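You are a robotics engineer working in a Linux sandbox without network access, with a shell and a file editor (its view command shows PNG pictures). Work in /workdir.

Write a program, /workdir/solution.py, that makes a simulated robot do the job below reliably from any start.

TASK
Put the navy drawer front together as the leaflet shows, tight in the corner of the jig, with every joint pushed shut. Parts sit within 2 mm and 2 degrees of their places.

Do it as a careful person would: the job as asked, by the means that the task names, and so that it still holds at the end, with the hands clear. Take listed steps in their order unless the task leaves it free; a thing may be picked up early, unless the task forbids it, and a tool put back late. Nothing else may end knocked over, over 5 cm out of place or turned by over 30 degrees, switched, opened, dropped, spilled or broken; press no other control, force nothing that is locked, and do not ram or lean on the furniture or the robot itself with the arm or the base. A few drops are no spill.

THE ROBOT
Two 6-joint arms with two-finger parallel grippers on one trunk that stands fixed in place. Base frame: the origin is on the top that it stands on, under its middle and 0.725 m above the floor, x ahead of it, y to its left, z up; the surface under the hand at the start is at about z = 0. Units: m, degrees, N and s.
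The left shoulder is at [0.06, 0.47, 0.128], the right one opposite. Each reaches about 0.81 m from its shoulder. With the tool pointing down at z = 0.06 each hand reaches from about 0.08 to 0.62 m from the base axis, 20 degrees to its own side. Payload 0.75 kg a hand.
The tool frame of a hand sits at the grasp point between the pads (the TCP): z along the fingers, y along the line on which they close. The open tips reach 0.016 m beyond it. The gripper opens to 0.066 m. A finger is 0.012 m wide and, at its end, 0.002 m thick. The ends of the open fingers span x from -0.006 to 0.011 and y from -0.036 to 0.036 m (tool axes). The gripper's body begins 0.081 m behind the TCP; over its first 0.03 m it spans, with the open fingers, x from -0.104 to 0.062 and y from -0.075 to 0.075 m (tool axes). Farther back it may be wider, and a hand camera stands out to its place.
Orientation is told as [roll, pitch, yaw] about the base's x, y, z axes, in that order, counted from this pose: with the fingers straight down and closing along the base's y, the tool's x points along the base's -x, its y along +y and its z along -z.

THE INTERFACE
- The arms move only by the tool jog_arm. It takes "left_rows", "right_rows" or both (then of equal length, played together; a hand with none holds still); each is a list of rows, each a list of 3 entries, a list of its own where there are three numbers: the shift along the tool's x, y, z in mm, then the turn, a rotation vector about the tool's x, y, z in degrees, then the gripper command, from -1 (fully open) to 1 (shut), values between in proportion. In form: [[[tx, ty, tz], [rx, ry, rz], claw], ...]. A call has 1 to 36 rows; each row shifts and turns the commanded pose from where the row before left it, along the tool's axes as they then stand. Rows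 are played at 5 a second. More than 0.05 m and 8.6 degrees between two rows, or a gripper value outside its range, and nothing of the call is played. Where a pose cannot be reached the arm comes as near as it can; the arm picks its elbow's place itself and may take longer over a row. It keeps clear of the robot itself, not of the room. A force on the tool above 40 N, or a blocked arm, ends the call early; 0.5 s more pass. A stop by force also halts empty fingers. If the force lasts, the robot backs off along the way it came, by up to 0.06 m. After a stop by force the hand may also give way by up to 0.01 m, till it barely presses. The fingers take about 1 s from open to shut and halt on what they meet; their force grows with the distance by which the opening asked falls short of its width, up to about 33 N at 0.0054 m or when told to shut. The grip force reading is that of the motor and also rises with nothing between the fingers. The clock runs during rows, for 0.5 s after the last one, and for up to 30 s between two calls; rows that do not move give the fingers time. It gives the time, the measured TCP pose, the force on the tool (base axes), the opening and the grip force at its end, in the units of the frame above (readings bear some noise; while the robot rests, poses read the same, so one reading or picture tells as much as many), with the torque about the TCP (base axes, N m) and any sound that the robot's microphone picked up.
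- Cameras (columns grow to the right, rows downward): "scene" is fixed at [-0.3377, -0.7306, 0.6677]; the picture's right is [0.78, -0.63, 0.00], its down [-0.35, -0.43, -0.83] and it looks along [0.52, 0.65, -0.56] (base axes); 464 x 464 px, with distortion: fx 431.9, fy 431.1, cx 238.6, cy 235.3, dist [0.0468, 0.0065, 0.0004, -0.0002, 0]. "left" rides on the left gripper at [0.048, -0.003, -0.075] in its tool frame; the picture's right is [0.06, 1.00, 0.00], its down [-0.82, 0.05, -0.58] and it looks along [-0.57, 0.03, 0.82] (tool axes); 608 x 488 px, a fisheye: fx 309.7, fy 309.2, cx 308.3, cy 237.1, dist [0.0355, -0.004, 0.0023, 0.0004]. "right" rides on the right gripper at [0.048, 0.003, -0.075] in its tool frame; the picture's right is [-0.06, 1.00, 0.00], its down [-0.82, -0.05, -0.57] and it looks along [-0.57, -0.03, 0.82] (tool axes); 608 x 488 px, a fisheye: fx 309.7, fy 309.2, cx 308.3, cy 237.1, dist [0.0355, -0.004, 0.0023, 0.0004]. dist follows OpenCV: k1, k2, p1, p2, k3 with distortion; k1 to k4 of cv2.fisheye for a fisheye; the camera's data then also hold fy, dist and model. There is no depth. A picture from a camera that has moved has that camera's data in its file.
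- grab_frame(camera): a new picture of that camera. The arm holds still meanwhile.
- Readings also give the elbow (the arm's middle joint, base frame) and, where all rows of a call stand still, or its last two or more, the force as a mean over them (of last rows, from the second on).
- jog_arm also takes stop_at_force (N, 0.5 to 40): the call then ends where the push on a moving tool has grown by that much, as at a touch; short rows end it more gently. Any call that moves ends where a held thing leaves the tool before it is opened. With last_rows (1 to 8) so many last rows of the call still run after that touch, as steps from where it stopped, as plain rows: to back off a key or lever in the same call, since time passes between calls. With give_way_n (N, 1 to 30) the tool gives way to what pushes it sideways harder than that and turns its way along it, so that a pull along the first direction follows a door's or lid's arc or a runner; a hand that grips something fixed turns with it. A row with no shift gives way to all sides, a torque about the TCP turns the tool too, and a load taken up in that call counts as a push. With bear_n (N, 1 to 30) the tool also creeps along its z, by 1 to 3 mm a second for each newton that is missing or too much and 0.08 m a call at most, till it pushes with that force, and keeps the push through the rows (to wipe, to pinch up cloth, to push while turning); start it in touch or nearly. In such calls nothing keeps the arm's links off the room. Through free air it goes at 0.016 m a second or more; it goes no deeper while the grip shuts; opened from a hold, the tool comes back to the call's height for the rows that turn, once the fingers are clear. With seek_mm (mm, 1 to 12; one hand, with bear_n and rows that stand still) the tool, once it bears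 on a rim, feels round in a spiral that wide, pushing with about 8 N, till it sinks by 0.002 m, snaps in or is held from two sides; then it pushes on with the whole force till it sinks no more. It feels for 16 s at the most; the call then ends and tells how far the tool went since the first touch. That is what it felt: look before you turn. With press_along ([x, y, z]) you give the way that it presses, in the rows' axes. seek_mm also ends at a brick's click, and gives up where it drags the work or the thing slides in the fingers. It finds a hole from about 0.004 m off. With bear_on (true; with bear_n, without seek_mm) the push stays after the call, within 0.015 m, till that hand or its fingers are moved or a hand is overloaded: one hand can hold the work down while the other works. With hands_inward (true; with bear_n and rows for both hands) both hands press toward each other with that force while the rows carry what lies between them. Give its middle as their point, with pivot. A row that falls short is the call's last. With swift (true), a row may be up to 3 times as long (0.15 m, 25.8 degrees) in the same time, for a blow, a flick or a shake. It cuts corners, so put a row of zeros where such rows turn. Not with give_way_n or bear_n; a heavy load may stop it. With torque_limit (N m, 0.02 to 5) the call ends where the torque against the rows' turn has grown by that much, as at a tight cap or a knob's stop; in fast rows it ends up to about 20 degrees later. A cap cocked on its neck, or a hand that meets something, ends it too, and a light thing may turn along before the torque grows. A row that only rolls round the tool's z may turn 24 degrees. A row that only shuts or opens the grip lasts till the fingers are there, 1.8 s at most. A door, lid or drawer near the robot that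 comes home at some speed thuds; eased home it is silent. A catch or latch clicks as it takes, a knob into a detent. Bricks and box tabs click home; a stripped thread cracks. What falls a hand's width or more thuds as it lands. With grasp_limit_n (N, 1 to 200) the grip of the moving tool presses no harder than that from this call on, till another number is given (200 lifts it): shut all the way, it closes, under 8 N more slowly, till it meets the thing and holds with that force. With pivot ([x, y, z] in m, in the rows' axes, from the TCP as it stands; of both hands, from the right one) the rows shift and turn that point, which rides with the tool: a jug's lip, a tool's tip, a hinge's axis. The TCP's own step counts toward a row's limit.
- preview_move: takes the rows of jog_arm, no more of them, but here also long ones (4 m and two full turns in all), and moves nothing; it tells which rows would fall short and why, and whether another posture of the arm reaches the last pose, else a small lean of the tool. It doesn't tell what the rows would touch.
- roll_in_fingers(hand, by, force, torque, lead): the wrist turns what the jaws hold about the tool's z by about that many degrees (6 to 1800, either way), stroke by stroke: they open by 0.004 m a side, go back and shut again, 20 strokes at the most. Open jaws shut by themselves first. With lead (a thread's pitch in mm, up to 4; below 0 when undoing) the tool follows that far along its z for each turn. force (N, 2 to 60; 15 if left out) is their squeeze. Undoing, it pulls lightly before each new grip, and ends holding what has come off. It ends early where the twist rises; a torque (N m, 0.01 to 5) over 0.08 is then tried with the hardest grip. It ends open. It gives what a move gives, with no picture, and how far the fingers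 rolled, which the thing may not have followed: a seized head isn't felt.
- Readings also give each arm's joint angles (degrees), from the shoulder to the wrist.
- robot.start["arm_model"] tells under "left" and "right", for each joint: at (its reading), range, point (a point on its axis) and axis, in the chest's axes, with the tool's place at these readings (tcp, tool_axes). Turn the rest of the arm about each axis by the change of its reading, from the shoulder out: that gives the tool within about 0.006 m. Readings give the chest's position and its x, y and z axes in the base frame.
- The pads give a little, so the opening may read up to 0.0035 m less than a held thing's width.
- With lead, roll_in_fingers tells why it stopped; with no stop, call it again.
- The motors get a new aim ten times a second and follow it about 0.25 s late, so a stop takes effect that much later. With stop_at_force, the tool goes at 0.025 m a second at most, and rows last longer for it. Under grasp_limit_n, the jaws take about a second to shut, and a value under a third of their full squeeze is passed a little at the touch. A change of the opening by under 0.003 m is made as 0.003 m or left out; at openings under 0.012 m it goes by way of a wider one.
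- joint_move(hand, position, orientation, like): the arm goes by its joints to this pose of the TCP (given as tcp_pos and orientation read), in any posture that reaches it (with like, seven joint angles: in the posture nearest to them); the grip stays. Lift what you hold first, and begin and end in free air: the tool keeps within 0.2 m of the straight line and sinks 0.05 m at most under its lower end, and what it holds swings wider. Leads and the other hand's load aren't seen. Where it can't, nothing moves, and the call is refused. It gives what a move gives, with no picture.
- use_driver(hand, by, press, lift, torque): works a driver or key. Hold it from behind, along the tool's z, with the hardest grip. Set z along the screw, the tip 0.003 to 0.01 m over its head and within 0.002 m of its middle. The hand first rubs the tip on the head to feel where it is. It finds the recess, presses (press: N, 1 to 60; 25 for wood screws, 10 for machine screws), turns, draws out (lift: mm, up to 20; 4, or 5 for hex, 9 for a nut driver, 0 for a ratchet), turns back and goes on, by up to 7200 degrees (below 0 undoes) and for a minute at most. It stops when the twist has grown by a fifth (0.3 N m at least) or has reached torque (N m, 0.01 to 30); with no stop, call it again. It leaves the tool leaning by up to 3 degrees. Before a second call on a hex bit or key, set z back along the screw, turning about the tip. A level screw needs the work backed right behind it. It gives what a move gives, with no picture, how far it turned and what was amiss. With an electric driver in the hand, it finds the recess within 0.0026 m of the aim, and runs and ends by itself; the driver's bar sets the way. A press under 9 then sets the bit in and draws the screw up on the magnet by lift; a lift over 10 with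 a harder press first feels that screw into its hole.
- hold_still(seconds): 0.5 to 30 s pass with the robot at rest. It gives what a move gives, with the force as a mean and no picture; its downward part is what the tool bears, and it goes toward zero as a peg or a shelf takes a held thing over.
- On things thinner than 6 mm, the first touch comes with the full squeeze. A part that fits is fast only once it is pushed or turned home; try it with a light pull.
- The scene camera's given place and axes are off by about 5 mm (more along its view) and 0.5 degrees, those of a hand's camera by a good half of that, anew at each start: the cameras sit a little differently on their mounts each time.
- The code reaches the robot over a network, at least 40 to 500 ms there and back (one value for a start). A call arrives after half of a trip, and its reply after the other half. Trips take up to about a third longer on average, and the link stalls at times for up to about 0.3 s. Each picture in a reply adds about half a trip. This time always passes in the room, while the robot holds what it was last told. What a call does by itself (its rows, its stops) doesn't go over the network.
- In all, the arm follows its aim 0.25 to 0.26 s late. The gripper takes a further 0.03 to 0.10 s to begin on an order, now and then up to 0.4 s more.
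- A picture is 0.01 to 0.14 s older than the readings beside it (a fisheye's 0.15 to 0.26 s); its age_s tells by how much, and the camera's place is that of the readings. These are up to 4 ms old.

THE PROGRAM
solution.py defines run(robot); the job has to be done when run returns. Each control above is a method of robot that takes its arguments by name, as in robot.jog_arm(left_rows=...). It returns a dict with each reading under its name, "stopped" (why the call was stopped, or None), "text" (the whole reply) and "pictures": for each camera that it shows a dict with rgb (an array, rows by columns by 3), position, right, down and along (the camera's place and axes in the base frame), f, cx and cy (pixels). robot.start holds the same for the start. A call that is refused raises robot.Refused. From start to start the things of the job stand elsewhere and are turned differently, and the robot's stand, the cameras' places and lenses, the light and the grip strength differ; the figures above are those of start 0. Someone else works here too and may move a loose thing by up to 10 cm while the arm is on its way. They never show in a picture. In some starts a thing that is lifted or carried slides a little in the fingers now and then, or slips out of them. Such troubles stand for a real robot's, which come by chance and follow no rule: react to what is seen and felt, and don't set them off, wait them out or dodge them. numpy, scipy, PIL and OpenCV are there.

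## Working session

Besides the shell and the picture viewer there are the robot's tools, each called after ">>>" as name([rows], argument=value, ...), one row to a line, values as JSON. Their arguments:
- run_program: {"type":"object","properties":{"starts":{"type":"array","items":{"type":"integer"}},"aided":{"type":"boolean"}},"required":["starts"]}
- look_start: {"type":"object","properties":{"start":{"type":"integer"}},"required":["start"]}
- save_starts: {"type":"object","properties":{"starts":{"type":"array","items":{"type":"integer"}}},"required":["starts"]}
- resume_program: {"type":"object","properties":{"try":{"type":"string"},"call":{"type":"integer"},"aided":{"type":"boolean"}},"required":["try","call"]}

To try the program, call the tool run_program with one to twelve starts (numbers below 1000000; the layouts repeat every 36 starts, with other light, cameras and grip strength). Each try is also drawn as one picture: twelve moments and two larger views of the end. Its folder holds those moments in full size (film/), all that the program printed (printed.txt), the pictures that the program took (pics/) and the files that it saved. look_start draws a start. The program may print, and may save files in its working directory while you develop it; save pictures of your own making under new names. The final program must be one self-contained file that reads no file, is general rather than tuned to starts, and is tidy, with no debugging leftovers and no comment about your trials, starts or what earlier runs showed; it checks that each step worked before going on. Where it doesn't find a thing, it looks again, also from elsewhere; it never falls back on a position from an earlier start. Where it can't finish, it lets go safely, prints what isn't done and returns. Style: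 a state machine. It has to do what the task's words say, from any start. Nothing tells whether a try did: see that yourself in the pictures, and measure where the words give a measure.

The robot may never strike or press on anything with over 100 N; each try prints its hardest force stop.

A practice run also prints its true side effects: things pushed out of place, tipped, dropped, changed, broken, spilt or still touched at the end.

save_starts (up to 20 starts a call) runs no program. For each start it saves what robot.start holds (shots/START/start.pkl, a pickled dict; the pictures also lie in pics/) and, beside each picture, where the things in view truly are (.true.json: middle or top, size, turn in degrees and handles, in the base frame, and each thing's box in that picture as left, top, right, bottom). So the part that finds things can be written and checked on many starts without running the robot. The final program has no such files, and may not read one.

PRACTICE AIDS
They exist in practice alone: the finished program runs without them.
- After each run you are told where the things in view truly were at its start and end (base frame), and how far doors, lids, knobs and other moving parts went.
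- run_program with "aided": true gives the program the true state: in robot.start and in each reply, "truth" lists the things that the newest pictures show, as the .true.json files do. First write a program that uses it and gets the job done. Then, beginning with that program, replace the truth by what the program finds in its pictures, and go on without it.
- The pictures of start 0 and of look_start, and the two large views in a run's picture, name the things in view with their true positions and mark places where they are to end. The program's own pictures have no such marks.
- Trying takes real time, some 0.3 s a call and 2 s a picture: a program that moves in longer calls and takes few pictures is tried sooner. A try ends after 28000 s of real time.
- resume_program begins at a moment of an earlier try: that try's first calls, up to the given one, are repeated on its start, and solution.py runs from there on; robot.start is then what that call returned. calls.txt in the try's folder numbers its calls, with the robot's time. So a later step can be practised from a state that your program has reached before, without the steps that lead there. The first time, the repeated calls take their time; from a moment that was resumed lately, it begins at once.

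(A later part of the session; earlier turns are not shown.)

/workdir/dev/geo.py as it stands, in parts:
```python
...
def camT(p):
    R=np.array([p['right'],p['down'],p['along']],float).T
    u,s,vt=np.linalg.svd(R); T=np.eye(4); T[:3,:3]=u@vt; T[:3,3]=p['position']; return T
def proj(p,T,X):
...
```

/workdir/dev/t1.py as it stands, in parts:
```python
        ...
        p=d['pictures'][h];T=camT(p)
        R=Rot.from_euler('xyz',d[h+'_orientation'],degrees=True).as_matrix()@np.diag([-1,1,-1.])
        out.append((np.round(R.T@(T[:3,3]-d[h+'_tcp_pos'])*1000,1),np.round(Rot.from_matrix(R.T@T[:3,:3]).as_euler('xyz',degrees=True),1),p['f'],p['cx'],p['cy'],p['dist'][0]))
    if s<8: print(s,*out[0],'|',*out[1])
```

```bash
cd /workdir; mkdir -p src; cat > src/a_geom.py <<'E'
import cv2
import numpy as np
from scipy.spatial.transform import Rotation

MM = 0.001
DEG = np.pi / 180
EX, EY, EZ = np.eye(3)
TOOL_DOWN = np.diag([-1.0, 1.0, -1.0])


# ---------------------------------------------------------------- poses

def rot(vector):
    return Rotation.from_rotvec(vector).as_matrix()


def rotvec(matrix):
    return Rotation.from_matrix(matrix).as_rotvec()


def pose(position=(0, 0, 0), axes=None):
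    T = np.eye(4)
    T[:3, 3] = position
    if axes is not None:
        T[:3, :3] = axes
    return T


def flat_pose(x, y, z, yaw):
    return pose((x, y, z), rot(yaw * EZ))


def tool_pose(position, heading, lean=0.0):
    """A hand whose camera faces `heading`; a positive lean turns the camera downward."""
    return pose(position, rot(heading * EZ) @ rot(lean * EY) @ TOOL_DOWN)


def inverse(T):
    return pose(-T[:3, :3].T @ T[:3, 3], T[:3, :3].T)


def apply(T, points):
    return np.asarray(points, float) @ T[:3, :3].T + T[:3, 3]


def nudged(T, step):
    """T shifted by step[:3] and turned about its own origin by step[3:], in base axes."""
    return pose(T[:3, 3] + step[:3], rot(step[3:]) @ T[:3, :3])


def offset(T, reference):
    """The step that takes `reference` to T."""
    return np.r_[T[:3, 3] - reference[:3, 3], rotvec(T[:3, :3] @ reference[:3, :3].T)]


def yaw_of(T):
    return np.arctan2(T[1, 0], T[0, 0])


def heading_of(tool):
    return np.arctan2(-tool[0, 1], tool[1, 1])


def wrap(angle):
    return (angle + np.pi) % (2 * np.pi) - np.pi


def towards(angle):
    return np.array([np.cos(angle), np.sin(angle), 0.0])


def unit(vectors):
    return vectors / (np.linalg.norm(vectors, axis=-1, keepdims=True) + 1e-12)

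E
cat > src/b_shapes.py <<'E'

# ---------------------------------------------------------------- shapes
# A part's frame lies in the middle of its underside, x along it, the groove on +y.
# The jig's frame lies on the bench under the inner corner, x ahead, y to the left.

DIM = dict(width=49.0, thick=19.0, stile=140.0, rail=200.0, tongue=9.5, lip=6.35, panel_w=59.0, panel_t=12.7,
           field_l=207.0, field_w=47.0, board=10.0, fence=12.0, fence_w=25.0, far_l=338.0, left_l=145.0,
           board_x=175.0, s1=20.0, s2=168.0, s3=316.0, s4=27.0, s5=125.0, s6=163.0, s7=13.0, s8=326.0, sm=12.5)

DARK, PALE, CREASE = 0, 1, 2


class Shape:
    """Solid boxes, the edges that show in pictures, and screw heads."""

    def __init__(self, name, length=0.0, width=0.0, height=0.0):
        self.name, self.length, self.width, self.height = name, length, width, height
        self.solids, self.navy, self.edges, self.screws = [], [], [], np.zeros((0, 3))

    def solid(self, low, high, navy=False):
        self.solids.append((np.array(low, float), np.array(high, float)))
        self.navy.append(navy)

    def edge(self, a, b, inward, look, facing=(), weight=1.0):
        """It shows when the camera lies on the positive side of all the `facing` normals."""
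        self.edges.append((np.array(a, float), np.array(b, float), np.array(inward, float), look, facing, weight))

    def navy_block(self, tenon=None):
        hx, hy, top = self.length / 2, self.width / 2, self.height
        self.solid((-hx, -hy, 0), (hx, hy, top), True)
        for sign in (-1, 1):
            for out, a, b in ((sign * EY, np.array([-hx, sign * hy, 0]), np.array([hx, sign * hy, 0])),
                              (sign * EX, np.array([sign * hx, -hy, 0]), np.array([sign * hx, hy, 0]))):
                self.edge(a + top * EZ, b + top * EZ, -out, DARK, (-out,))
                self.edge(a + top * EZ, b + top * EZ, -out, CREASE, (out,), 0.5)
                if tenon is None or not out[0]:
                    self.edge(a, b, EZ, DARK, (out,), 0.7)
            for side in (-1, 1):
                foot = np.array([sign * hx, side * hy, 0])
                if tenon is None and side < 0:
                    self.edge(foot, foot + top * EZ, -sign * EX, DARK, (side * EY, -sign * EX))
                    self.edge(foot, foot + top * EZ, -side * EY, DARK, (-side * EY, sign * EX))

    def top_face(self, x0, x1, y0, y1, z, look, sides="nfrl", weight=1.0):
        for key, a, b, inward in (("n", (x0, y0, z), (x0, y1, z), EX), ("f", (x1, y0, z), (x1, y1, z), -EX),
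                                  ("r", (x0, y0, z), (x1, y0, z), EY), ("l", (x0, y1, z), (x1, y1, z), -EY)):
            if key in sides:
                self.edge(a, b, inward, look, (), weight)


def make_shapes(DIM):
    d = {k: v * MM for k, v in DIM.items()}
    stile = Shape("stile", d["stile"], d["width"], d["thick"])
    stile.navy_block()
    rail = Shape("rail", d["rail"], d["width"], d["thick"])
    rail.navy_block(tenon=True)
    reach = d["rail"] / 2 + d["tongue"]
    rail.solid((-reach, -d["width"] / 2, d["lip"]), (reach, d["width"] / 2 - d["tongue"], d["panel_t"]))
    panel = Shape("panel", 2 * reach, d["panel_w"], d["panel_t"])
    panel.solid((-reach, -d["panel_w"] / 2, d["lip"]), (reach, d["panel_w"] / 2, d["panel_t"]))
    panel.top_face(-d["field_l"] / 2, d["field_l"] / 2, -d["field_w"] / 2, d["field_w"] / 2, d["panel_t"], DARK)
    jig = Shape("jig")
    z0, z1, w = d["board"], d["board"] + d["fence"], d["fence_w"]
    jig.solid((-d["board_x"], -d["far_l"], 0), (w, w, z0))
    jig.solid((0, -d["far_l"], z0), (w, 0, z1))
    jig.solid((-d["left_l"], 0, z0), (w, w, z1))
    jig.top_face(0, w, -d["far_l"], 0, z1, PALE, "nfr")
    jig.top_face(-d["left_l"], 0, 0, w, z1, PALE, "nrl")
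    jig.top_face(0, w, 0, w, z1, PALE, "fl")
    jig.top_face(-d["board_x"], 0, -d["far_l"], w, z0, PALE, "nr", 0.7)
    m = d["sm"]
    jig.screws = np.array([(m, -d["s1"], z1), (m, -d["s2"], z1), (m, -d["s3"], z1), (-d["s4"], m, z1), (-d["s5"], m, z1),
                           (-d["s6"], d["s7"], z0), (-d["s6"], -d["s8"], z0)])
    return stile, rail, panel, jig


STILE, RAIL, PANEL, JIG = make_shapes(DIM)


class Body:
    def __init__(self, shape, T, sigma=None):
        self.shape, self.T, self.sigma = shape, T, sigma

E
cat > src/c_view.py <<'E'

# ---------------------------------------------------------------- pictures

# The outline of a finger in tool axes; y counts outward from its pad.
FINGER = np.array([(17.8, 22.6, -29.2), (8.6, 0.8, 18.8), (-1.2, 0.2, 17.3), (-26.2, 7.0, -52.7)]) * MM
FINGER_COVER = [np.array(points) * MM for points in (
    [(22.4, 33.5, -53.2), (8.6, 0.8, 18.8), (-1.2, 0.2, 17.3), (-28, 6.8, -55), (-30, 6, -80), (-30, 60, -80)],
    [(26, 7, -44.6), (26, 60, -44.6), (-10, 60, -80), (-10, 20, -60)])]


def finger_points(outline, opening, side):
    return (outline + opening / 2 * EY) * (1, side, 1)


def sample(image, uv):
    uv = np.asarray(uv, np.float32)
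    if not uv.size:
        return np.zeros(uv.shape[:-1] + image.shape[2:], image.dtype)
    grid = uv.reshape(len(uv), -1, 2)
    out = cv2.remap(image, grid[..., 0], grid[..., 1], cv2.INTER_LINEAR, borderMode=cv2.BORDER_CONSTANT)
    return out.reshape(uv.shape[:-1] + image.shape[2:])


def find_steps(image, uv, normal, reach):
    """Along each normal, within `reach` pixels: where the image rises most, and by how much."""
    along = np.arange(-reach - 1.5, reach + 1.51, 0.5)
    line = uv[:, None] + along[None, :, None] * normal[:, None]
    across = normal[:, None, ::-1] * (-1, 1)
    profile = sum(sample(image, line + k * across) for k in (-1.5, 0, 1.5)) / 3
    rise, along = profile[:, 4:] - profile[:, :-4], along[2:-2]
    best = np.argmax((rise * np.exp(-0.5 * (along / (1.2 * reach)) ** 2))[:, 1:-1], axis=1) + 1
    a, b, c = (rise[np.arange(len(best)), best + k] for k in (-1, 0, 1))
    return along[best] + 0.5 * np.clip(0.5 * (a - c) / np.minimum(a - 2 * b + c, -1e-6), -1, 1), b


def blocked(eye, points, bodies, navy_only=False):
    """Which lines from the eye to the points run through a body."""
    hit = np.zeros(len(points), bool)
    for body in bodies:
        back = inverse(body.T)
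        start = apply(back, eye)
        way = apply(back, points) - start
        way[np.abs(way) < 1e-9] = 1e-9
        for (low, high), navy in zip(body.shape.solids, body.shape.navy):
            if navy or not navy_only:
                t0, t1 = (low + 0.4 * MM - start) / way, (high - 0.4 * MM - start) / way
                enter, leave = np.minimum(t0, t1).max(1), np.maximum(t0, t1).min(1)
                hit |= (enter < leave) & (enter < 1) & (leave > 0)
    return hit


class View:
    """A hand camera's picture with its pose T in the room, as far as that is known."""

    def __init__(self, picture, mount, opening):
        self.focal = np.array([picture["f"], picture["fy"]])
        self.centre = np.array([picture["cx"], picture["cy"]])
        self.k = np.asarray(picture["dist"], float)
        self.rgb = np.asarray(picture["rgb"])
        self.colour = cv2.GaussianBlur(self.rgb.astype(np.float32), (0, 0), 0.7)
        self.T = np.eye(4)
        self.cover(mount, opening)
        red, green, blue = cv2.split(self.colour)
        bright = self.colour[(self.free > 0) & (red > 1.15 * blue + 5) & (red > 70)]
        self.wood = np.median(bright, axis=0) if len(bright) > 500 else np.array([175.0, 145.0, 115.0])
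        red, green, blue = cv2.split((self.colour / self.wood).astype(np.float32))
        self.cool = cv2.GaussianBlur(np.log((blue + 0.08) / (red + 0.08)), (0, 0), 0.8)
        self.red, self.blue = red, blue
        self.looks = {DARK: np.sqrt(red), PALE: -np.sqrt(blue), CREASE: -np.sqrt(blue)}

    def cover(self, mount, opening):
        """Mark the pixels that the fingers and the lens rim leave free."""
        free = np.zeros(self.rgb.shape[:2], np.uint8)
        cv2.circle(free, tuple(int(c) for c in self.centre), int(1.08 * self.focal[0]), 1, -1)
        for outline in FINGER_COVER:
            for side in (-1, 1):
                corners = finger_points(outline, opening, side)
                rim = np.concatenate([np.linspace(a, b, 12) for a, b in zip(corners, np.roll(corners, -1, 0))])
                cv2.fillPoly(free, [np.round(self.project(rim, mount)).astype(np.int32)], 0)
        free[-25:] = 0
        self.room = cv2.distanceTransform(np.pad(free, 1), cv2.DIST_L2, 3)[1:-1, 1:-1]
        self.free = (self.room > 4).astype(np.float32)

    def bend(self, angle):
        return 1 + angle ** 2 * np.polyval(self.k[::-1], angle ** 2)

    def project(self, points, T=None):
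        local = apply(inverse(self.T if T is None else T), points)
        radius = np.hypot(local[..., 0], local[..., 1]) + 1e-12
        angle = np.minimum(np.arctan2(radius, local[..., 2]), 1.9)
        return self.centre + self.focal * local[..., :2] * (angle * self.bend(angle) / radius)[..., None]

    def slopes(self, points, T=None):
        """The change of each point's pixel with its place: n x 2 x 3."""
        here = self.project(points, T)
        return np.stack([(self.project(points + 1e-5 * axis, T) - here) / 1e-5 for axis in np.eye(3)], -1)

    def top_view(self, image, frame, xs, ys, z):
        grid = np.stack(np.broadcast_arrays(xs[:, None], ys[None, :], z), -1)
        uv = self.project(apply(frame, grid))
        return sample(image, uv), sample(self.free, uv) > 0.99

    def outline(self, body, bodies, spacing=5.0):
        """Points on the body's edges that ought to show: place, outward normal in the picture, look, weight, edge."""
        eye = self.T[:3, 3]
        local_eye = apply(inverse(body.T), eye)
        found = []
        for number, (a, b, inward, look, facing, weight) in enumerate(body.shape.edges):
            coarse = self.project(apply(body.T, np.linspace(a, b, 9)))
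            run = np.r_[0, np.cumsum(np.minimum(np.linalg.norm(np.diff(coarse, axis=0), axis=1), 300))]
            if run[-1] < 8:
                continue
            share = np.interp(np.linspace(3, run[-1] - 3, int(run[-1] / spacing) + 1), run, np.linspace(0, 1, 9))
            points = a + share[:, None] * (b - a)
            sight = unit(local_eye - points)
            for normal in facing:
                keep = sight @ normal > (0.25 if look == CREASE else 0)
                points, sight = points[keep], sight[keep]
            found.append(np.c_[points, np.tile(np.r_[unit(b - a), inward, look, weight, number], (len(points), 1))])
        found = np.concatenate(found) if found else np.zeros((0, 12))
        world = apply(body.T, found[:, :3])
        keep = (sample(self.room, self.project(world)) > 5) & ~blocked(eye, world, bodies)
        found, world = found[keep], world[keep]
        slopes = self.slopes(world)
        tangent, inward = (np.einsum("nij,nj->ni", slopes, found[:, k:k + 3] @ body.T[:3, :3].T) for k in (3, 6))
        normal = unit(tangent)[:, ::-1] * (-1, 1)
        normal *= -np.sign((normal * inward).sum(1))[:, None]
        gradient = np.einsum("ni,nij->nj", normal, slopes)
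        beside = world + 4 * gradient / (gradient ** 2).sum(1, keepdims=True)
        others = [other for other in bodies if other is not body]
        keep = (found[:, 9] != DARK) | ~blocked(eye, eye + 3 * (beside - eye), others, navy_only=True)
        keep &= ~blocked(eye, beside, others)| (found[:, 9] == PALE)
        return found[keep, :3], normal[keep], found[keep, 9], found[keep, 10], found[keep, 11]

    def measure(self, body, bodies, reach):
        """Rows of: point on the body, pixel where it was seen, normal, weight (0 if it was not seen), edge."""
        points, normal, look, weight, edge = self.outline(body, bodies)
        uv = self.project(apply(body.T, points))
        for kind, least in ((DARK, 0.07), (PALE, 0.02), (CREASE, 0.02)):
            pick = np.flatnonzero(look == kind)
            if len(pick):
                shift, rise = find_steps(self.looks[kind], uv[pick], normal[pick], reach)
                uv[pick] += shift[:, None] * normal[pick]
                inner = uv[pick] - 3 * normal[pick]
                good = (rise > least) & (sample(self.room, uv[pick]) > 4)
                if kind == PALE:
                    good &= sample(self.red, inner) > 0.7
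                else:
                    good &= sample(self.red, inner) < 0.7
                if kind == CREASE:
                    good &= sample(self.red, uv[pick] + 2 * normal[pick]) < 0.4
                weight[pick] *= good
        rows = np.c_[points, uv, normal, weight, edge]
        return np.r_[rows, self.measure_screws(body, bodies, reach)]

    def measure_screws(self, body, bodies, reach):
        rows = [np.zeros((0, 9))]
        for number, point in enumerate(body.shape.screws):
            world = apply(body.T, point[None])
            uv, slope = self.project(world), self.slopes(world)[0, :, :2]
            scale = np.linalg.svd(slope, compute_uv=False)
            if sample(self.room, uv)[0] < 4 + 4 * MM * scale[0] or scale[1] < 450 or blocked(self.T[:3, 3], world, bodies)[0]:
                continue
            span = min(reach / scale[1], 14 * MM) + 7 * MM
            steps = np.arange(-span, span, 0.5 * MM)
            patch, seen = self.top_view(self.cool, body.T, point[0] + steps, point[1] + steps, point[2])
            seen &= self.top_view(self.red, body.T, point[0] + steps, point[1] + steps, point[2])[0] > 0.3
            patch = np.where(seen, np.minimum(patch - np.median(patch), 0.3), 0).astype(np.float32)
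            blob = cv2.GaussianBlur(patch, (0, 0), 4) - cv2.GaussianBlur(patch, (0, 0), 9)
            i, j = np.unravel_index(np.argmax(blob), blob.shape)
            if blob[i, j] < 0.025 or min(i, j, len(steps) - 1 - i, len(steps) - 1 - j) < 10:
                continue
            mass = np.maximum(blob[i - 6:i + 7, j - 6:j + 7] - 0.6 * blob[i, j], 0)
            shift = [mass.sum(1) @ steps[i - 6:i + 7], mass.sum(0) @ steps[j - 6:j + 7], 0] / mass.sum()
            uv = self.project(apply(body.T, point + shift))
            rows.append([np.r_[point, uv, normal, 1.5, 100 + number] for normal in np.eye(2)])
        return np.concatenate(rows)

    def errors(self, body, rows):
        """Pixel errors of the rows, and their change with steps of the camera and of the body."""
        world = apply(body.T, rows[:, :3])
        error = ((self.project(world) - rows[:, 3:5]) * rows[:, 5:7]).sum(1)
        gradient = np.einsum("ni,nij->nj", rows[:, 5:7], self.slopes(world))
        by_camera = -np.c_[gradient, np.cross(world - self.T[:3, 3], gradient)]
        return error, by_camera, np.c_[gradient, np.cross(world - body.T[:3, 3], gradient)]


def nominal_mount(picture, tool):
    axes = np.array([picture["right"], picture["down"], picture["along"]], float).T
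    return inverse(tool) @ pose(picture["position"], Rotation.from_matrix(axes).as_matrix())


def fit_mount(views, opening, nominal):
    """The camera's place on the hand, from the outline of the fingers."""
    shares = (np.linspace(0.3, 0.95, 14), np.linspace(0.2, 0.8, 5), np.linspace(0.05, 0.9, 16))
    points, tangents = [], []
    for side in (-1, 1):
        corners = finger_points(FINGER, opening, side)
        for a, b, share in zip(corners, corners[1:], shares):
            points += list(a + share[:, None] * (b - a))
            tangents += [side * unit(b - a)] * len(share)
    points, tangents = np.array(points), np.array(tangents)
    image = np.mean([np.sqrt(view.red) for view in views], axis=0)
    view, mount = views[0], nominal
    prior = 1 / np.r_[[3 * MM] * 3, [0.25 * DEG] * 3] ** 2
    for reach in (34, 24, 16, 10, 6, 4, 3):
        slopes = view.slopes(points, mount)
        normal = unit(np.einsum("nij,nj->ni", slopes, tangents))[:, ::-1] * (-1, 1)
        shift, rise = find_steps(image, view.project(points, mount), normal, reach)
        gradient = np.einsum("ni,nij->nj", normal, slopes)
        jacobian = -np.c_[gradient, np.cross(points - mount[:3, 3], gradient)]
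        step = np.zeros(6)
        for _ in range(5):
            weight = (rise > 0.05) / (1 + ((jacobian @ step - shift) / (reach / 5)) ** 2)
            step = np.linalg.solve(jacobian.T @ (jacobian * weight[:, None]) + np.diag(prior),
                                   jacobian.T @ (weight * shift) - prior * offset(mount, nominal))
        mount = nudged(mount, step)
    return mount, np.mean((rise > 0.05) & (np.abs(shift) < 1))


def fit(view, bodies, camera_sigma, reaches=(12, 8, 5, 3, 3), scenery=()):
    """Move the camera, and the bodies that have a sigma, till their edges lie on the picture's.

    Each body gets `seen` (edge points that ought to show) and `support` (the share found in place)."""
    everything = list(bodies) + list(scenery)
    size = 6 * (1 + len(bodies))
    prior = np.zeros((size, size))
    prior[:6, :6] = np.linalg.inv(camera_sigma) if np.ndim(camera_sigma) == 2 else np.diag(1 / camera_sigma ** 2)
    for n, body in enumerate(bodies, 1):
        sigma = np.full(6, 1e-6) if body.sigma is None else body.sigma
        prior[6 * n:6 * n + 6, 6 * n:6 * n + 6] = np.diag(1 / sigma ** 2)
    movers = [view] + list(bodies)
    starts = [mover.T for mover in movers]
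    for reach in reaches:
        for body in bodies:
            body.rows = view.measure(body, everything, reach)
        for softness in (reach / 2, reach / 4, reach / 6):
            normal = prior.copy()
            pull = prior @ np.concatenate([offset(mover.T, start) for mover, start in zip(movers, starts)])
            for n, body in enumerate(bodies, 1):
                error, by_camera, by_body = view.errors(body, body.rows)
                jacobian = np.c_[by_camera, by_body]
                weight = 0.25 * body.rows[:, 7] ** 2 / (1 + (error / max(softness, 0.7)) ** 2)
                index = np.r_[0:6, 6 * n:6 * n + 6]
                normal[np.ix_(index, index)] += jacobian.T @ (jacobian * weight[:, None])
                pull[index] += jacobian.T @ (weight * error)
            step = -np.linalg.solve(normal, pull)
            for n, mover in enumerate(movers):
                mover.T = nudged(mover.T, step[6 * n:6 * n + 6])
    spread = np.linalg.inv(normal)
    view.spread = spread[:6, :6]
    for n, body in enumerate(bodies, 1):
        body.spread = spread[6 * n:6 * n + 6, 6 * n:6 * n + 6]
        body.error = view.errors(body, body.rows)[0]
        body.good = (np.abs(body.error) < 1.5) & (body.rows[:, 7] > 0)
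        body.seen = len(body.rows)
        body.support = body.good.mean() if body.seen else 0.0


def find_jig(view):
    """The best match for the two pale fences in a view from above."""
    cell = 2.5 * MM
    xs, ys = np.arange(-0.1, 0.65, cell), np.arange(-0.55, 0.55, cell)
    width = int(round(DIM["fence_w"] * MM / cell))
    far, left = int(DIM["far_l"] * MM / cell), int(DIM["left_l"] * MM / cell)
    best = (-np.inf, None)
    for yaw in np.arange(-20, 20.1, 2) * DEG:
        frame = flat_pose(0, 0, 0, yaw)
        top, seen = view.top_view(view.blue, frame, xs, ys, (DIM["board"] + DIM["fence"]) * MM)
        top = cv2.blur(np.log(top + 0.05), (3, 3))
        score = 0
        for axis, length in ((0, far), (1, left)):
            def moved(image, by):
                return np.roll(image, by, axis)
            inside = np.minimum(moved(top, 2), moved(top, -2))
            ridge = np.clip(inside - np.maximum(moved(top, width - 2), moved(top, 2 - width)), -0.05, 0.15)
            ridge = (ridge * (seen & moved(seen, width) & moved(seen, -width))).astype(np.float32)
            size = (length, 3) if axis == 0 else (3, length)
            total = cv2.blur(ridge, size) * length * (1 if axis == 0 else 1.5)
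            score = score + np.roll(np.roll(total, length // 2, 1 - axis), -width // 2, axis)
        i, j = np.unravel_index(np.argmax(score), score.shape)
        if score[i, j] > best[0]:
            best = (score[i, j], frame @ pose((xs[i], ys[j], 0)))
    return best

E
cat > dev/vis.py <<'E'
import pickle,glob,sys,time
for _f in sorted(glob.glob('/workdir/src/[a-y]_*.py')): exec(compile(open(_f).read(),_f,'exec'))
np.set_printoptions(precision=2,suppress=True,linewidth=200)
def readT(rd,h): return pose(rd[h+'_tcp_pos'],Rotation.from_euler('xyz',rd[h+'_orientation'],degrees=True).as_matrix()@TOOL_DOWN)
def camT(p): return pose(p['position'],Rotation.from_matrix(np.array([p['right'],p['down'],p['along']]).T).as_matrix())
def overlay(view,bodies,gamma=0.7,mask=True,text=None):
    im=(255*(view.rgb/255.)**gamma).astype(np.uint8)
    if mask: im[(view.room>0)&(view.room<1.5)]=(255,255,0)
    for b in bodies:
        rows=getattr(b,'rows',None)
        if rows is None: continue
        uv=view.project(apply(b.T,rows[:,:3]))
        e=view.errors(b,rows)[0]
        for u,r,k in zip(uv,rows,e):
            c=(0,255,0) if r[7]>0 and abs(k)<1.5 else (255,0,0) if r[7]>0 else (255,0,255)
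            cv2.circle(im,tuple(int(x) for x in np.round(u*16)),16*(1 if r[8]<100 else 5),c,-1 if r[8]<100 else 1,cv2.LINE_AA,4)
    im=im[::-1,::-1].copy()
    if text: cv2.putText(im,text,(5,20),0,0.6,(255,60,60),2)
    return im
def mont(ims,cols,fn,sc=1):
    ims=list(ims)
    while len(ims)%cols: ims.append(ims[0]*0)
    M=np.vstack([np.hstack(ims[i:i+cols]) for i in range(0,len(ims),cols)])[...,::-1]
    if sc!=1: M=cv2.resize(M,None,fx=sc,fy=sc,interpolation=cv2.INTER_AREA)
    cv2.imwrite(fn,M)
SH={'short stile':STILE,'long rail':RAIL,'center panel':PANEL}
def truth_bodies(tr):
    return [Body(SH[t['name']],flat_pose(t['centre'][0],t['centre'][1],t['centre'][2]-t['size'][2]/2 if t['centre'][2]>0.011 else 0,t['yaw']*DEG)) for t in tr if t['name'] in SH]
E
cat > dev/t6.py <<'E'
exec(open('dev/vis.py').read())
ims=[]
for s in (1,2,6,8,9,20):
    LOG,st=pickle.load(open(f'runs/006_start{s}/log.pkl','rb'))
    for h in('left','right'):
        L=[(d['pictures'][h],rd) for tag,d,rd in LOG if h in d['pictures']]
        nom=nominal_mount(L[0][0],readT(L[0][1],h))
        t0=time.time()
        V=[View(p,nom,0.066) for p,rd in L[:2]]
        m,q=fit_mount(V,0.066,nom)
        v=V[1];v.cover(m,0.066);v.T=camT(L[1][0])@inverse(nom)@m
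        t1=time.time()
        sc,T=find_jig(v);t2=time.time()
        J=Body(JIG,T,np.array([.02,.02,1e-6,1e-6,1e-6,.05]));T0=v.T
        fit(v,[J],np.array([.005]*3+[.05]*3),(14,10,6,4,3,3))
        print(s,h,offset(m,nom)[:3]*1000,round(q,2),round(sc,1),J.T[:2,3]*1000,round(yaw_of(J.T)/DEG,1),J.seen,round(J.support,2),offset(v.T,T0)*np.r_[[1000]*3,[57.3]*3],np.array([t1-t0,t2-t1,time.time()-t2]))
        if s in(1,8,20): ims.append(overlay(v,[J]))
mont(ims,3,'v/a.png')
E
python3 dev/t6.py
```

```text
1 left [ 1.72  2.07 -2.25] 0.86 17.7 [410.25 241.29] -0.6 258 0.9 [-0.64 -0.71 -0.63  2.51 -1.73  0.18] [0.05 0.29 0.07]
1 right [-4.58 -1.66  3.72] 0.8 15.1 [410.65 235.8 ] 0.6 228 0.83 [-0.67  0.11 -2.88 -0.47 -1.91  0.47] [0.05 0.23 0.07]
2 left [-0.76 -0.61  0.26] 0.9 16.0 [393.72 188.12] -2.4 185 0.91 [ 0.51  0.19  1.25 -0.69  1.76  0.56] [0.04 0.22 0.06]
2 right [ 2.47 -2.89  2.88] 0.93 18.3 [409.67 194.71] 1.4 235 0.91 [-0.97 -1.3  10.09  1.64 -1.38  0.55] [0.04 0.23 0.07]
6 left [-1.77  3.27  3.1 ] 0.84 21.3 [414.76 148.7 ] 2.8 254 0.94 [-0.32  0.67 -2.82 -3.31 -1.05 -0.12] [0.04 0.23 0.07]
6 right [ 1.65 -1.48  0.65] 0.86 17.7 [404.73 131.93] -2.7 238 0.86 [-0.35  1.29 -1.97 -3.28 -1.36  0.14] [0.04 0.23 0.06]
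8 left [ 0.22 -1.72  1.69] 0.97 18.8 [408.64 154.2 ] 3.3 236 0.94 [-0.83 -0.08  5.38  0.08 -1.88  0.7 ] [0.04 0.23 0.06]
8 right [0.77 3.25 0.92] 0.83 19.9 [394.74 143.05] 4.0 249 0.88 [-0.72  0.25  2.12 -1.03 -1.31  0.93] [0.04 0.21 0.06]
9 left [-1.02 -0.58  1.08] 0.87 20.4 [409.98 138.44] -0.7 257 0.89 [ 0.   -0.37  0.45  0.85  0.26  0.38] [0.03 0.21 0.06]
9 right [-0.51 -1.68 -2.05] 0.83 18.4 [411.01 136.03] -1.8 240 0.88 [-0.18  1.08 -1.07 -1.96 -0.53  0.83] [0.04 0.22 0.06]
20 left [ 2.67 -1.56 -0.38] 0.86 18.9 [408.23 133.5 ] -0.1 247 0.87 [ 0.74 -0.22 -2.47  0.68  1.25 -0.35] [0.03 0.21 0.07]
20 right [-0.51  0.57  5.75] 0.87 15.9 [411.78 130.2 ] -0.7 253 0.86 [-0.77  1.71 -8.11 -4.35 -5.16 -0.73] [0.03 0.2  0.06]
```

View /workdir/v/a.png

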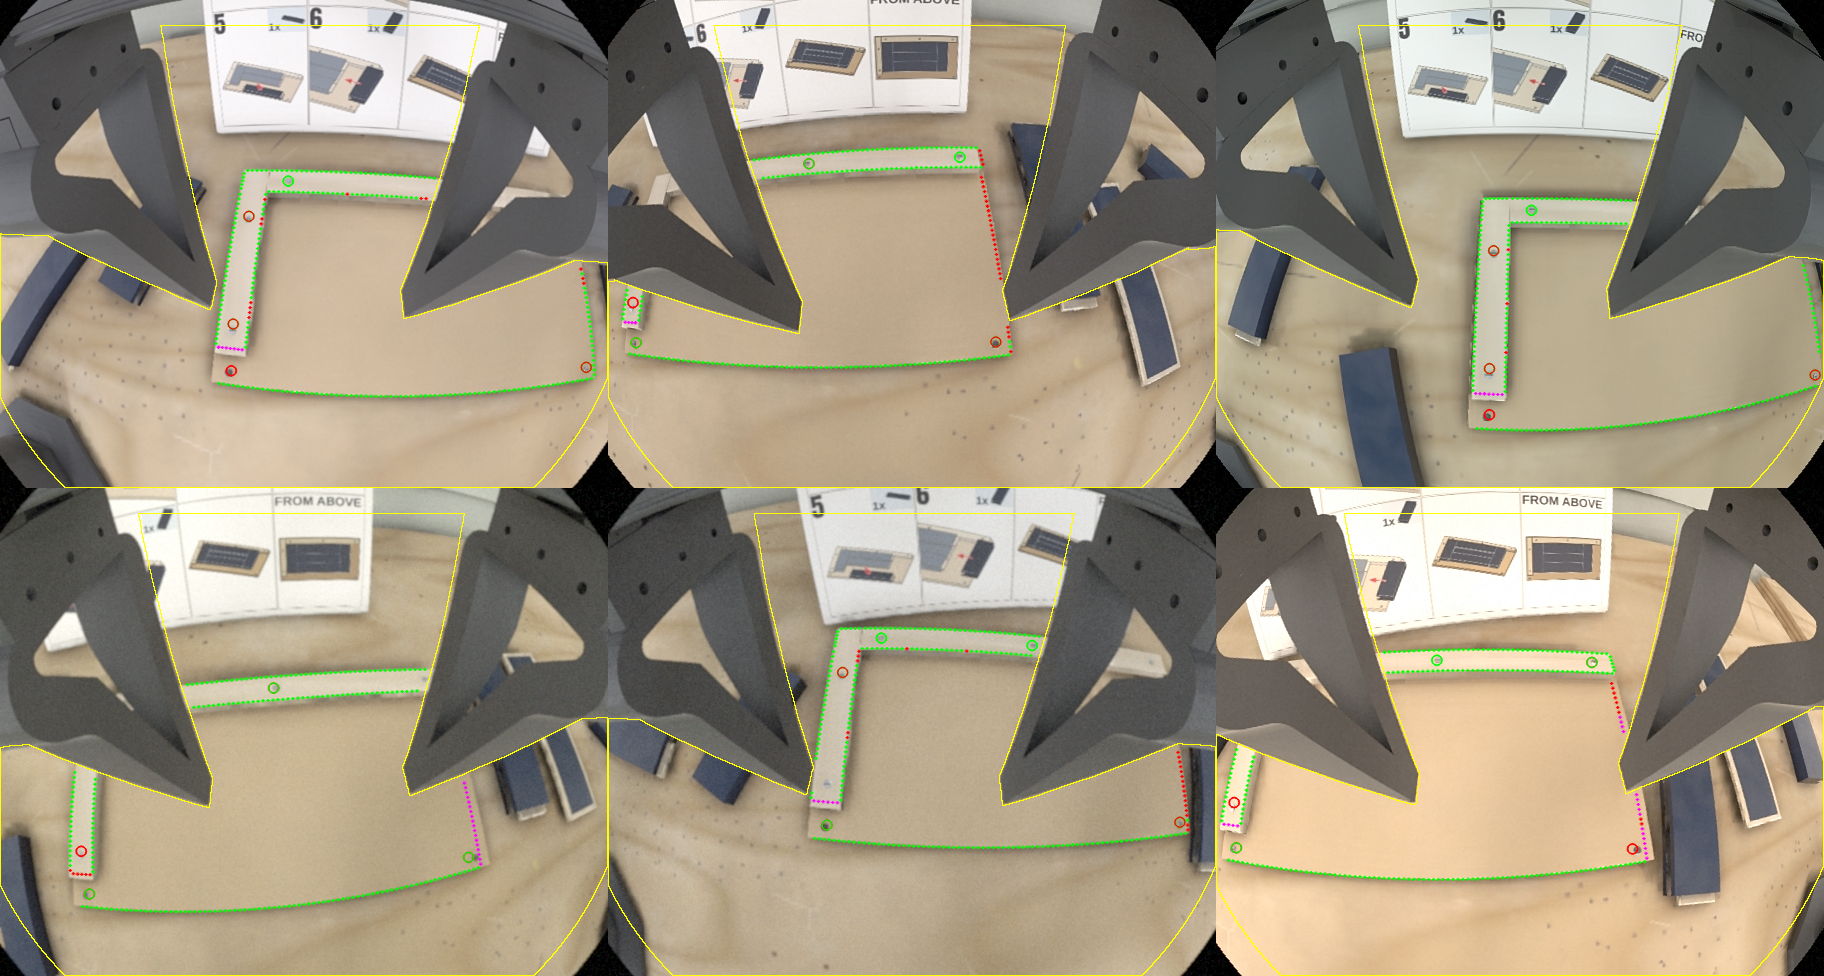

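```bash
cd /workdir; cat > dev/ba.py <<'E'
exec(open('dev/vis.py').read())
import scipy.sparse as sp, scipy.sparse.linalg as sla
RUNS=[]
for s in (1,2,6,8,9,20):
    LOG,st=pickle.load(open(f'runs/006_start{s}/log.pkl','rb'))
    parts=truth_bodies(st['truth']);views=[];Js=[]
    for h in('left','right'):
        L=[(d['pictures'][h],rd,tag) for tag,d,rd in LOG if h in d['pictures']]
        nom=nominal_mount(L[0][0],readT(L[0][1],h))
        m,q=fit_mount([View(p,nom,0.066) for p,rd,t in L[:6]],0.066,nom)
        for i,(p,rd,tag) in enumerate(L):
            v=View(p,m,0.066);v.T0=v.T=camT(p)@inverse(nom)@m;v.rd=rd;v.h=h;v.mount=m;v.tag=tag;v.s=s;v.nom=nom
            del v.colour
            views.append(v)
    # jig from first left view with parts fixed
    v=views[0];sc,T=find_jig(v);J=Body(JIG,T,np.array([.02,.02,1e-6,1e-6,1e-6,.05]))
    fit(v,[J],np.array([.005]*3+[.05]*3),(14,10,6,4,3,3))
    fit(v,[J]+parts,np.array([.01]*3+[.05]*3),(14,10,6,4,3,3));J.sigma=None
    prev={}
    for v in views:
        best=None
        for init in (v.T0,)+((prev[v.h]@v.T0,) if v.h in prev else ()):
          for rs in ((30,20,14,10,6,4,3),(14,10,6,4,3)):
            v.T=init;fit(v,[J]+parts,np.array([.01]*3+[.04]*3),rs)
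            sc=sum(b.good.sum() for b in [J]+parts)/sum(b.seen for b in [J]+parts)
            if best is None or sc>best[0]: best=(sc,v.T)
          if best[0]>0.75: break
        v.T=best[1];v.sc=best[0];prev[v.h]=v.T@inverse(v.T0)
    print(s,np.array([v.sc for v in views]))
    for b in parts: b.T0=b.T
    for v in views: v.rgb=None
    RUNS.append((s,views,J,parts,st['arm_model']))
keys=[k for k in DIM if k not in('stile','lip','tongue','panel_w')]
D=dict(DIM);D['left_l']=149
def setshapes(D):
    S=make_shapes(D);return {x.name:x for x in S}
for it,reach in enumerate((6,5,4,3,3,3,3)):
    S=setshapes(D);dS=[setshapes({**D,k:D[k]+1}) for k in keys]
    rowsI=[];rowsJ=[];vals=[];res=[];n=0;col=len(keys);stat={}
    def add(r,blocks):
        global n
        for c,Jb in blocks:
            ii,jj=np.nonzero(Jb);rowsI.append(ii+n);rowsJ.append(jj+c);vals.append(Jb[ii,jj])
        res.append(r);n+=len(r)
    ents=[]
    for s,views,J,parts,am in RUNS:
        B=[J]+parts
        for b in B:
            b.shape=S[b.shape.name];b.col=col;col+=6;ents.append(b)
            w=1/np.array([.0004,.0004,1e-6,1e-6,1e-6,.3*DEG]) if b is not J else 1/np.array([1,1,1e-6,1e-6,1e-6,1])
            add(w*(offset(b.T,b.T0) if b is not J else 0),[(b.col,np.diag(w))])
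        for v in views:
            v.col=col;col+=6;ents.append(v);w=1/np.array([.03]*3+[.1]*3);add(w*offset(v.T,v.T0),[(v.col,np.diag(w))])
            if v.sc<0.45: continue
            g=t=0
            for b in B:
                rows=v.measure(b,B,reach);t+=len(rows);rows=rows[rows[:,7]>0]
                if not len(rows): continue
                e,Jc,Jb=v.errors(b,rows);w=0.5*rows[:,7]/np.sqrt(1+(e/(reach/4))**2);g+=(np.abs(e)<1.5).sum()
                G=np.zeros((len(rows),len(keys)));gl=Jb[:,:3]@b.T[:3,:3]
                for ed in np.unique(rows[:,8]).astype(int):
                    k=rows[:,8]==ed
                    for j,S2 in enumerate(dS):
                        s2=S2[b.shape.name]
                        if ed>=100: dp=(s2.screws[ed-100]-b.shape.screws[ed-100])[None]
                        else:
                            a,c=b.shape.edges[ed][:2];a2,c2=s2.edges[ed][:2];sh=((rows[k,:3]-a)@(c-a))/((c-a)@(c-a))
                            dp=(a2-a)+sh[:,None]*((c2-c)-(a2-a))
                        G[k,j]=(gl[k]*dp).sum(1)
                    stat.setdefault((b.shape.name,ed),[]).append(e[k])
                add(w*e,[(0,G*w[:,None]),(v.col,Jc*w[:,None]),(b.col,Jb*w[:,None])])
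            v.sc=g/max(t,1)
    A=sp.csr_matrix((np.concatenate(vals),(np.concatenate(rowsI),np.concatenate(rowsJ))),shape=(n,col));r=np.concatenate(res)
    H=(A.T@A).toarray();H[:len(keys),:len(keys)]+=np.eye(len(keys))*.01
    dx=-np.linalg.solve(H,A.T@r)
    for j,k in enumerate(keys): D[k]+=dx[j]
    for e in ents: e.T=nudged(e.T,dx[e.col:e.col+6])
    print(it,{k:round(float(D[k]),1) for k in keys})
C=np.linalg.inv(H)
print(' '.join(f'{k[0][0]}{k[1]}:{np.median(np.concatenate(e)):.2f}/{np.median(np.abs(np.concatenate(e))):.2f}({len(np.concatenate(e))})' for k,e in sorted(stat.items())))
out=[]
for s,views,J,parts,am in RUNS:
    print(s,J.T[:2,3],yaw_of(J.T)/DEG,np.array([v.sc for v in views]))
    out.append((s,am,J.T,[dict(h=v.h,T=v.T,T0=v.T0,mount=v.mount,nom=v.nom,rd={k:x for k,x in v.rd.items() if k not in('pictures','text')},sc=v.sc,C=C[v.col:v.col+6,v.col:v.col+6],tag=v.tag) for v in views]))
pickle.dump(out,open('dev/ba.pkl','wb'))
E
time python3 dev/ba.py
```

```text
1 [0.89 0.92 0.96 0.97 0.82 0.93 0.92 0.65 0.65 0.69 0.87 0.91 0.9  0.89 0.96 0.87 0.82 0.88 0.84 0.84 0.83 0.86 0.88 0.89 0.83 0.79 0.99 1.   0.85 0.75 0.7  0.78]
2 [0.86 0.78 0.91 0.75 0.79 0.69 0.61 0.55 0.53 0.55 0.63 0.68 0.82 0.61 0.72 0.78 0.8  0.87 0.84 0.68 0.63 0.87 0.76 0.73 0.79 0.75 0.92 0.98 0.88 0.8  0.82 0.79]
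6 [0.86 0.9  0.82 0.96 0.82 0.92 0.72 0.56 0.56 0.52 0.77 0.88 0.76 0.77 0.94 0.87 0.88 0.83 0.81 0.76 0.77 0.83 0.82 0.82 0.9  0.52 0.78 0.83 0.78 0.69 0.64 0.72]
8 [0.7  0.88 0.9  0.96 0.9  0.87 0.64 0.69 0.71 0.67 0.66 0.83 0.82 0.92 0.93 0.87 0.9  0.74 0.83 0.64 0.57 0.85 0.78 0.83 0.8  0.68 1.   0.99 0.85 0.84 0.75 0.83]
9 [0.89 0.87 0.92 0.98 0.86 0.93 0.79 0.67 0.66 0.69 0.74 0.88 0.85 0.95 0.98 0.88 0.89 0.77 0.83 0.79 0.8  0.83 0.81 0.79 0.88 0.82 0.96 0.97 0.81 0.79 0.65 0.7 ]
20 [0.86 0.87 0.93 0.92 0.83 0.61 0.83 0.72 0.49 0.72 0.91 0.78 0.74 0.67 0.76 0.86 0.87 0.88 0.79 0.76 0.83 0.73 0.82 0.86 0.82 0.82 0.55 0.94 0.89 0.82 0.75 0.76]
0 {'width': 48.9, 'thick': 18.4, 'rail': 201.4, 'panel_t': 12.1, 'field_l': 206.8, 'field_w': 48.0, 'board': 10.6, 'fence': 11.3, 'fence_w': 26.2, 'far_l': 340.9, 'left_l': 150.0, 'board_x': 175.0, 's1': 20.0, 's2': 169.8, 's3': 320.5, 's4': 28.5, 's5': 128.6, 's6': 164.6, 's7': 14.4, 's8': 328.8, 'sm': 13.3}
1 {'width': 48.9, 'thick': 18.3, 'rail': 201.7, 'panel_t': 12.2, 'field_l': 206.7, 'field_w': 48.1, 'board': 11.3, 'fence': 10.5, 'fence_w': 26.4, 'far_l': 342.3, 'left_l': 150.2, 'board_x': 175.0, 's1': 20.1, 's2': 170.2, 's3': 321.2, 's4': 29.1, 's5': 129.7, 's6': 165.0, 's7': 14.8, 's8': 329.6, 'sm': 13.5}
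2 {'width': 48.9, 'thick': 18.3, 'rail': 201.8, 'panel_t': 12.2, 'field_l': 206.7, 'field_w': 48.1, 'board': 11.5, 'fence': 10.3, 'fence_w': 26.4, 'far_l': 343.5, 'left_l': 150.3, 'board_x': 175.0, 's1': 20.1, 's2': 170.3, 's3': 321.5, 's4': 29.3, 's5': 130.0, 's6': 165.1, 's7': 14.9, 's8': 330.0, 'sm': 13.5}
3 {'width': 48.9, 'thick': 18.3, 'rail': 201.9, 'panel_t': 12.3, 'field_l': 206.7, 'field_w': 48.1, 'board': 11.4, 'fence': 10.5, 'fence_w': 26.4, 'far_l': 344.4, 'left_l': 150.3, 'board_x': 175.0, 's1': 20.1, 's2': 170.3, 's3': 321.2, 's4': 29.4, 's5': 130.1, 's6': 165.2, 's7': 14.9, 's8': 330.2, 'sm': 13.5}
4 {'width': 49.0, 'thick': 18.2, 'rail': 201.9, 'panel_t': 12.3, 'field_l': 206.7, 'field_w': 48.1, 'board': 11.2, 'fence': 10.7, 'fence_w': 26.4, 'far_l': 344.8, 'left_l': 150.2, 'board_x': 175.0, 's1': 20.1, 's2': 170.2, 's3': 321.0, 's4': 29.4, 's5': 130.1, 's6': 165.1, 's7': 15.0, 's8': 330.4, 'sm': 13.5}
5 {'width': 49.0, 'thick': 18.2, 'rail': 201.9, 'panel_t': 12.3, 'field_l': 206.7, 'field_w': 48.1, 'board': 11.2, 'fence': 10.9, 'fence_w': 26.4, 'far_l': 344.9, 'left_l': 150.2, 'board_x': 175.0, 's1': 20.1, 's2': 170.2, 's3': 320.7, 's4': 29.4, 's5': 130.1, 's6': 165.1, 's7': 15.0, 's8': 330.5, 'sm': 13.5}
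6 {'width': 49.0, 'thick': 18.2, 'rail': 201.9, 'panel_t': 12.3, 'field_l': 206.7, 'field_w': 48.1, 'board': 11.1, 'fence': 10.9, 'fence_w': 26.4, 'far_l': 345.0, 'left_l': 150.1, 'board_x': 174.9, 's1': 20.1, 's2': 170.1, 's3': 320.6, 's4': 29.4, 's5': 130.0, 's6': 165.1, 's7': 15.0, 's8': 330.5, 'sm': 13.5}
j0:-0.00/0.29(5513) j1:0.02/0.11(4612) j2:1.92/2.13(256) j3:0.01/0.23(721) j4:0.00/0.24(4139) j5:0.02/0.29(3963) j6:0.01/0.13(473) j7:0.15/0.30(501) j8:0.00/0.16(7671) j9:-0.08/0.21(3004) j100:-0.35/0.56(114) j101:-0.14/0.44(120) j102:-0.09/0.44(74) j103:-0.07/0.52(132) j104:-0.23/0.53(182) j105:-0.41/0.46(162) j106:-0.25/0.38(90) p0:0.00/0.10(220) p1:0.02/0.14(434) p2:0.09/0.17(2349) p3:0.07/0.18(2407) r0:0.00/0.14(2862) r1:0.00/0.20(1156) r2:0.05/0.18(1226) r3:0.04/0.18(458) r5:-0.00/0.11(2263) r6:-0.14/0.25(2072) r7:0.03/0.19(2062) r8:-0.02/0.17(641) r9:-0.04/0.27(111) s0:0.01/0.13(1456) s1:-0.06/0.20(1532) s2:0.03/0.22(1930) s3:0.06/0.15(767) s4:-0.10/0.25(38) s5:0.67/0.98(190) s6:0.29/0.35(153) s7:0.03/0.28(16) s8:0.00/0.10(2401) s9:-0.16/0.24(785) s10:0.03/0.14(887) s11:-0.00/0.16(550) s12:-0.01/0.18(162) s13:0.33/0.42(422) s14:0.21/0.24(132) s15:0.16/0.29(27)
1 [0.41 0.24] 0.027733497429438255 [0.96 0.98 0.99 1.   0.85 0.96 0.96 0.91 0.87 0.93 1.   0.97 0.96 0.9  1.   0.97 0.97 0.95 0.94 0.93 0.93 1.   0.91 0.9  0.88 0.85 1.   0.99 0.99 0.98 0.85 0.87]
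2 [0.41 0.19] -0.04961720453418388 [0.89 0.9  0.96 0.91 0.87 0.94 0.92 0.56 0.55 0.57 0.67 0.83 0.84 0.78 0.75 0.95 0.96 0.99 0.96 0.85 0.83 0.98 0.82 0.78 0.86 0.98 0.99 0.98 0.96 0.98 0.93 0.98]
6 [0.41 0.14] 0.0003440352892950613 [0.92 1.   0.9  0.99 0.88 0.93 0.86 0.65 0.36 0.65 0.95 0.86 0.8  0.8  0.95 0.93 0.95 0.95 0.91 0.87 0.89 0.98 0.87 0.84 0.92 0.5  0.78 0.83 0.89 0.92 0.82 0.89]
8 [0.41 0.14] -0.05862632446716346 [0.9  0.98 0.98 0.99 0.94 0.93 0.63 0.66 0.74 0.67 0.83 0.81 0.82 0.93 0.93 0.96 0.99 0.99 0.93 0.8  0.78 0.96 0.82 0.85 0.83 0.96 1.   0.99 0.94 0.96 0.83 0.91]
9 [0.41 0.14] 0.0440868396609057 [0.97 0.99 0.99 1.   0.9  0.96 0.93 0.79 0.72 0.8  0.94 0.91 0.85 0.97 1.   0.99 1.   1.   0.97 0.88 0.98 0.96 0.82 0.8  0.88 0.98 0.96 0.99 0.93 0.99 0.8  0.92]
20 [0.41 0.14] 0.04582327504134691 [0.94 0.98 0.97 0.94 0.87 0.89 0.97 0.86 0.79 0.9  0.99 0.89 0.85 0.69 0.76 0.93 0.98 0.96 0.9  0.87 0.94 0.84 0.83 0.94 0.91 0.97 0.53 0.94 0.97 0.95 0.94 0.96]
real	2m12.403s
user	2m8.944s
sys	0m2.934s
```

```bash
cd /workdir; python3 - <<'E'
import re
s=open('src/b_shapes.py').read()
i=s.index('DIM = ');j=s.index('DARK, PALE')
s=s[:i]+'''DIM = dict(width=49.0, thick=19.0, stile=140.0, rail=202.0, tongue=8.5, lip=6.5, panel_w=59.0, panel_t=12.5,
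           field_l=207.0, field_w=48.0, board=11.0, fence=11.0, fence_w=25.5, far_l=340.0, left_l=150.0,
           board_x=175.0, board_y=345.0, s1=20.0, s2=170.0, s3=320.0, s4=30.0, s5=130.0, s6=165.0, s7=15.0, s8=330.0, sm=13.0)

'''+s[j:]
s=s.replace('jig.solid((-d["board_x"], -d["far_l"], 0)','jig.solid((-d["board_x"], -d["board_y"], 0)').replace('jig.top_face(-d["board_x"], 0, -d["far_l"]','jig.top_face(-d["board_x"], 0, -d["board_y"]')
open('src/b_shapes.py','w').write(s)
s=open('src/c_view.py').read()
s=s.replace("{DARK: np.sqrt(red), PALE: -np.sqrt(blue), CREASE: -np.sqrt(blue)}","{DARK: red ** GAM / GAM / 2, PALE: -blue ** GAM / GAM / 2, CREASE: -np.sqrt(blue)}")
s=s.replace("FINGER = ","GAM = 1.0\nFINGER = ",1)
open('src/c_view.py','w').write(s)
s=open('dev/ba.py').read()
s=s.replace("RUNS=[]","RUNS=[];GAM=float(sys.argv[1]);OLD={o[0]:o for o in pickle.load(open('dev/ba0.pkl','rb'))}")
i=s.index("    # jig from");j=s.index("    for b in parts: b.T0")
s=s[:i]+"""    J=Body(JIG,OLD[s][2])
    for v,o in zip(views,OLD[s][3]): v.T=o['T'];v.sc=1
"""+s[j:]
s=s.replace("D['left_l']=149","").replace("(6,5,4,3,3,3,3)","(5,4,3,3)").replace("    print(it,","    if it==3: print(it,").replace("'dev/ba.pkl'","f'dev/ba{GAM}.pkl'").replace("    print(s,J.T[:2,3],","    if GAM==1: print(s,J.T[:2,3]*1000,")
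open('dev/ba.py','w').write(s)
E
cp dev/ba.pkl dev/ba0.pkl; export OMP_NUM_THREADS=1; python3 dev/ba.py 1 > v/o1.txt & python3 dev/ba.py 1.8 > v/o2.txt; wait; cat v/o1.txt v/o2.txt
```

```text
3 {'width': 49.5, 'thick': 19.2, 'rail': 202.4, 'panel_t': 12.8, 'field_l': 207.7, 'field_w': 49.0, 'board': 11.9, 'fence': 11.0, 'fence_w': 25.8, 'far_l': 339.9, 'left_l': 149.8, 'board_x': 174.7, 'board_y': 344.9, 's1': 20.3, 's2': 170.3, 's3': 320.4, 's4': 29.6, 's5': 130.0, 's6': 165.0, 's7': 14.8, 's8': 330.6, 'sm': 13.2}
j0:0.03/0.30(5359) j1:0.03/0.11(4526) j2:-0.01/0.14(284) j3:0.02/0.20(654) j4:0.05/0.21(3917) j5:0.08/0.25(3739) j6:0.03/0.09(424) j7:0.18/0.30(432) j8:-0.00/0.16(7395) j9:0.00/0.16(2938) j100:-0.41/0.64(110) j101:-0.20/0.50(120) j102:-0.05/0.36(74) j103:-0.08/0.48(126) j104:-0.22/0.46(170) j105:-0.47/0.51(148) j106:-0.30/0.44(92) p0:-0.01/0.12(220) p1:0.01/0.10(425) p2:0.03/0.08(2284) p3:0.01/0.09(2358) r0:-0.05/0.14(1154) r1:-0.06/0.18(1106) r2:0.01/0.10(491) r3:0.02/0.14(273) r5:-0.03/0.10(889) r6:-0.16/0.25(2052) r7:-0.00/0.14(312) r8:-0.03/0.15(410) r9:-0.09/0.28(99) s0:-0.01/0.08(328) s1:-0.07/0.18(1429) s2:-0.03/0.11(475) s3:-0.04/0.10(506) s4:-0.07/0.21(22) s5:-0.10/0.13(20) s6:-0.00/0.14(117) s7:0.03/0.17(5) s8:0.00/0.08(1468) s9:-0.11/0.22(778) s10:-0.02/0.12(266) s11:-0.05/0.10(210) s12:-0.26/0.28(136) s13:-0.03/0.14(110) s14:-0.07/0.11(61) s15:0.07/0.15(14)
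```

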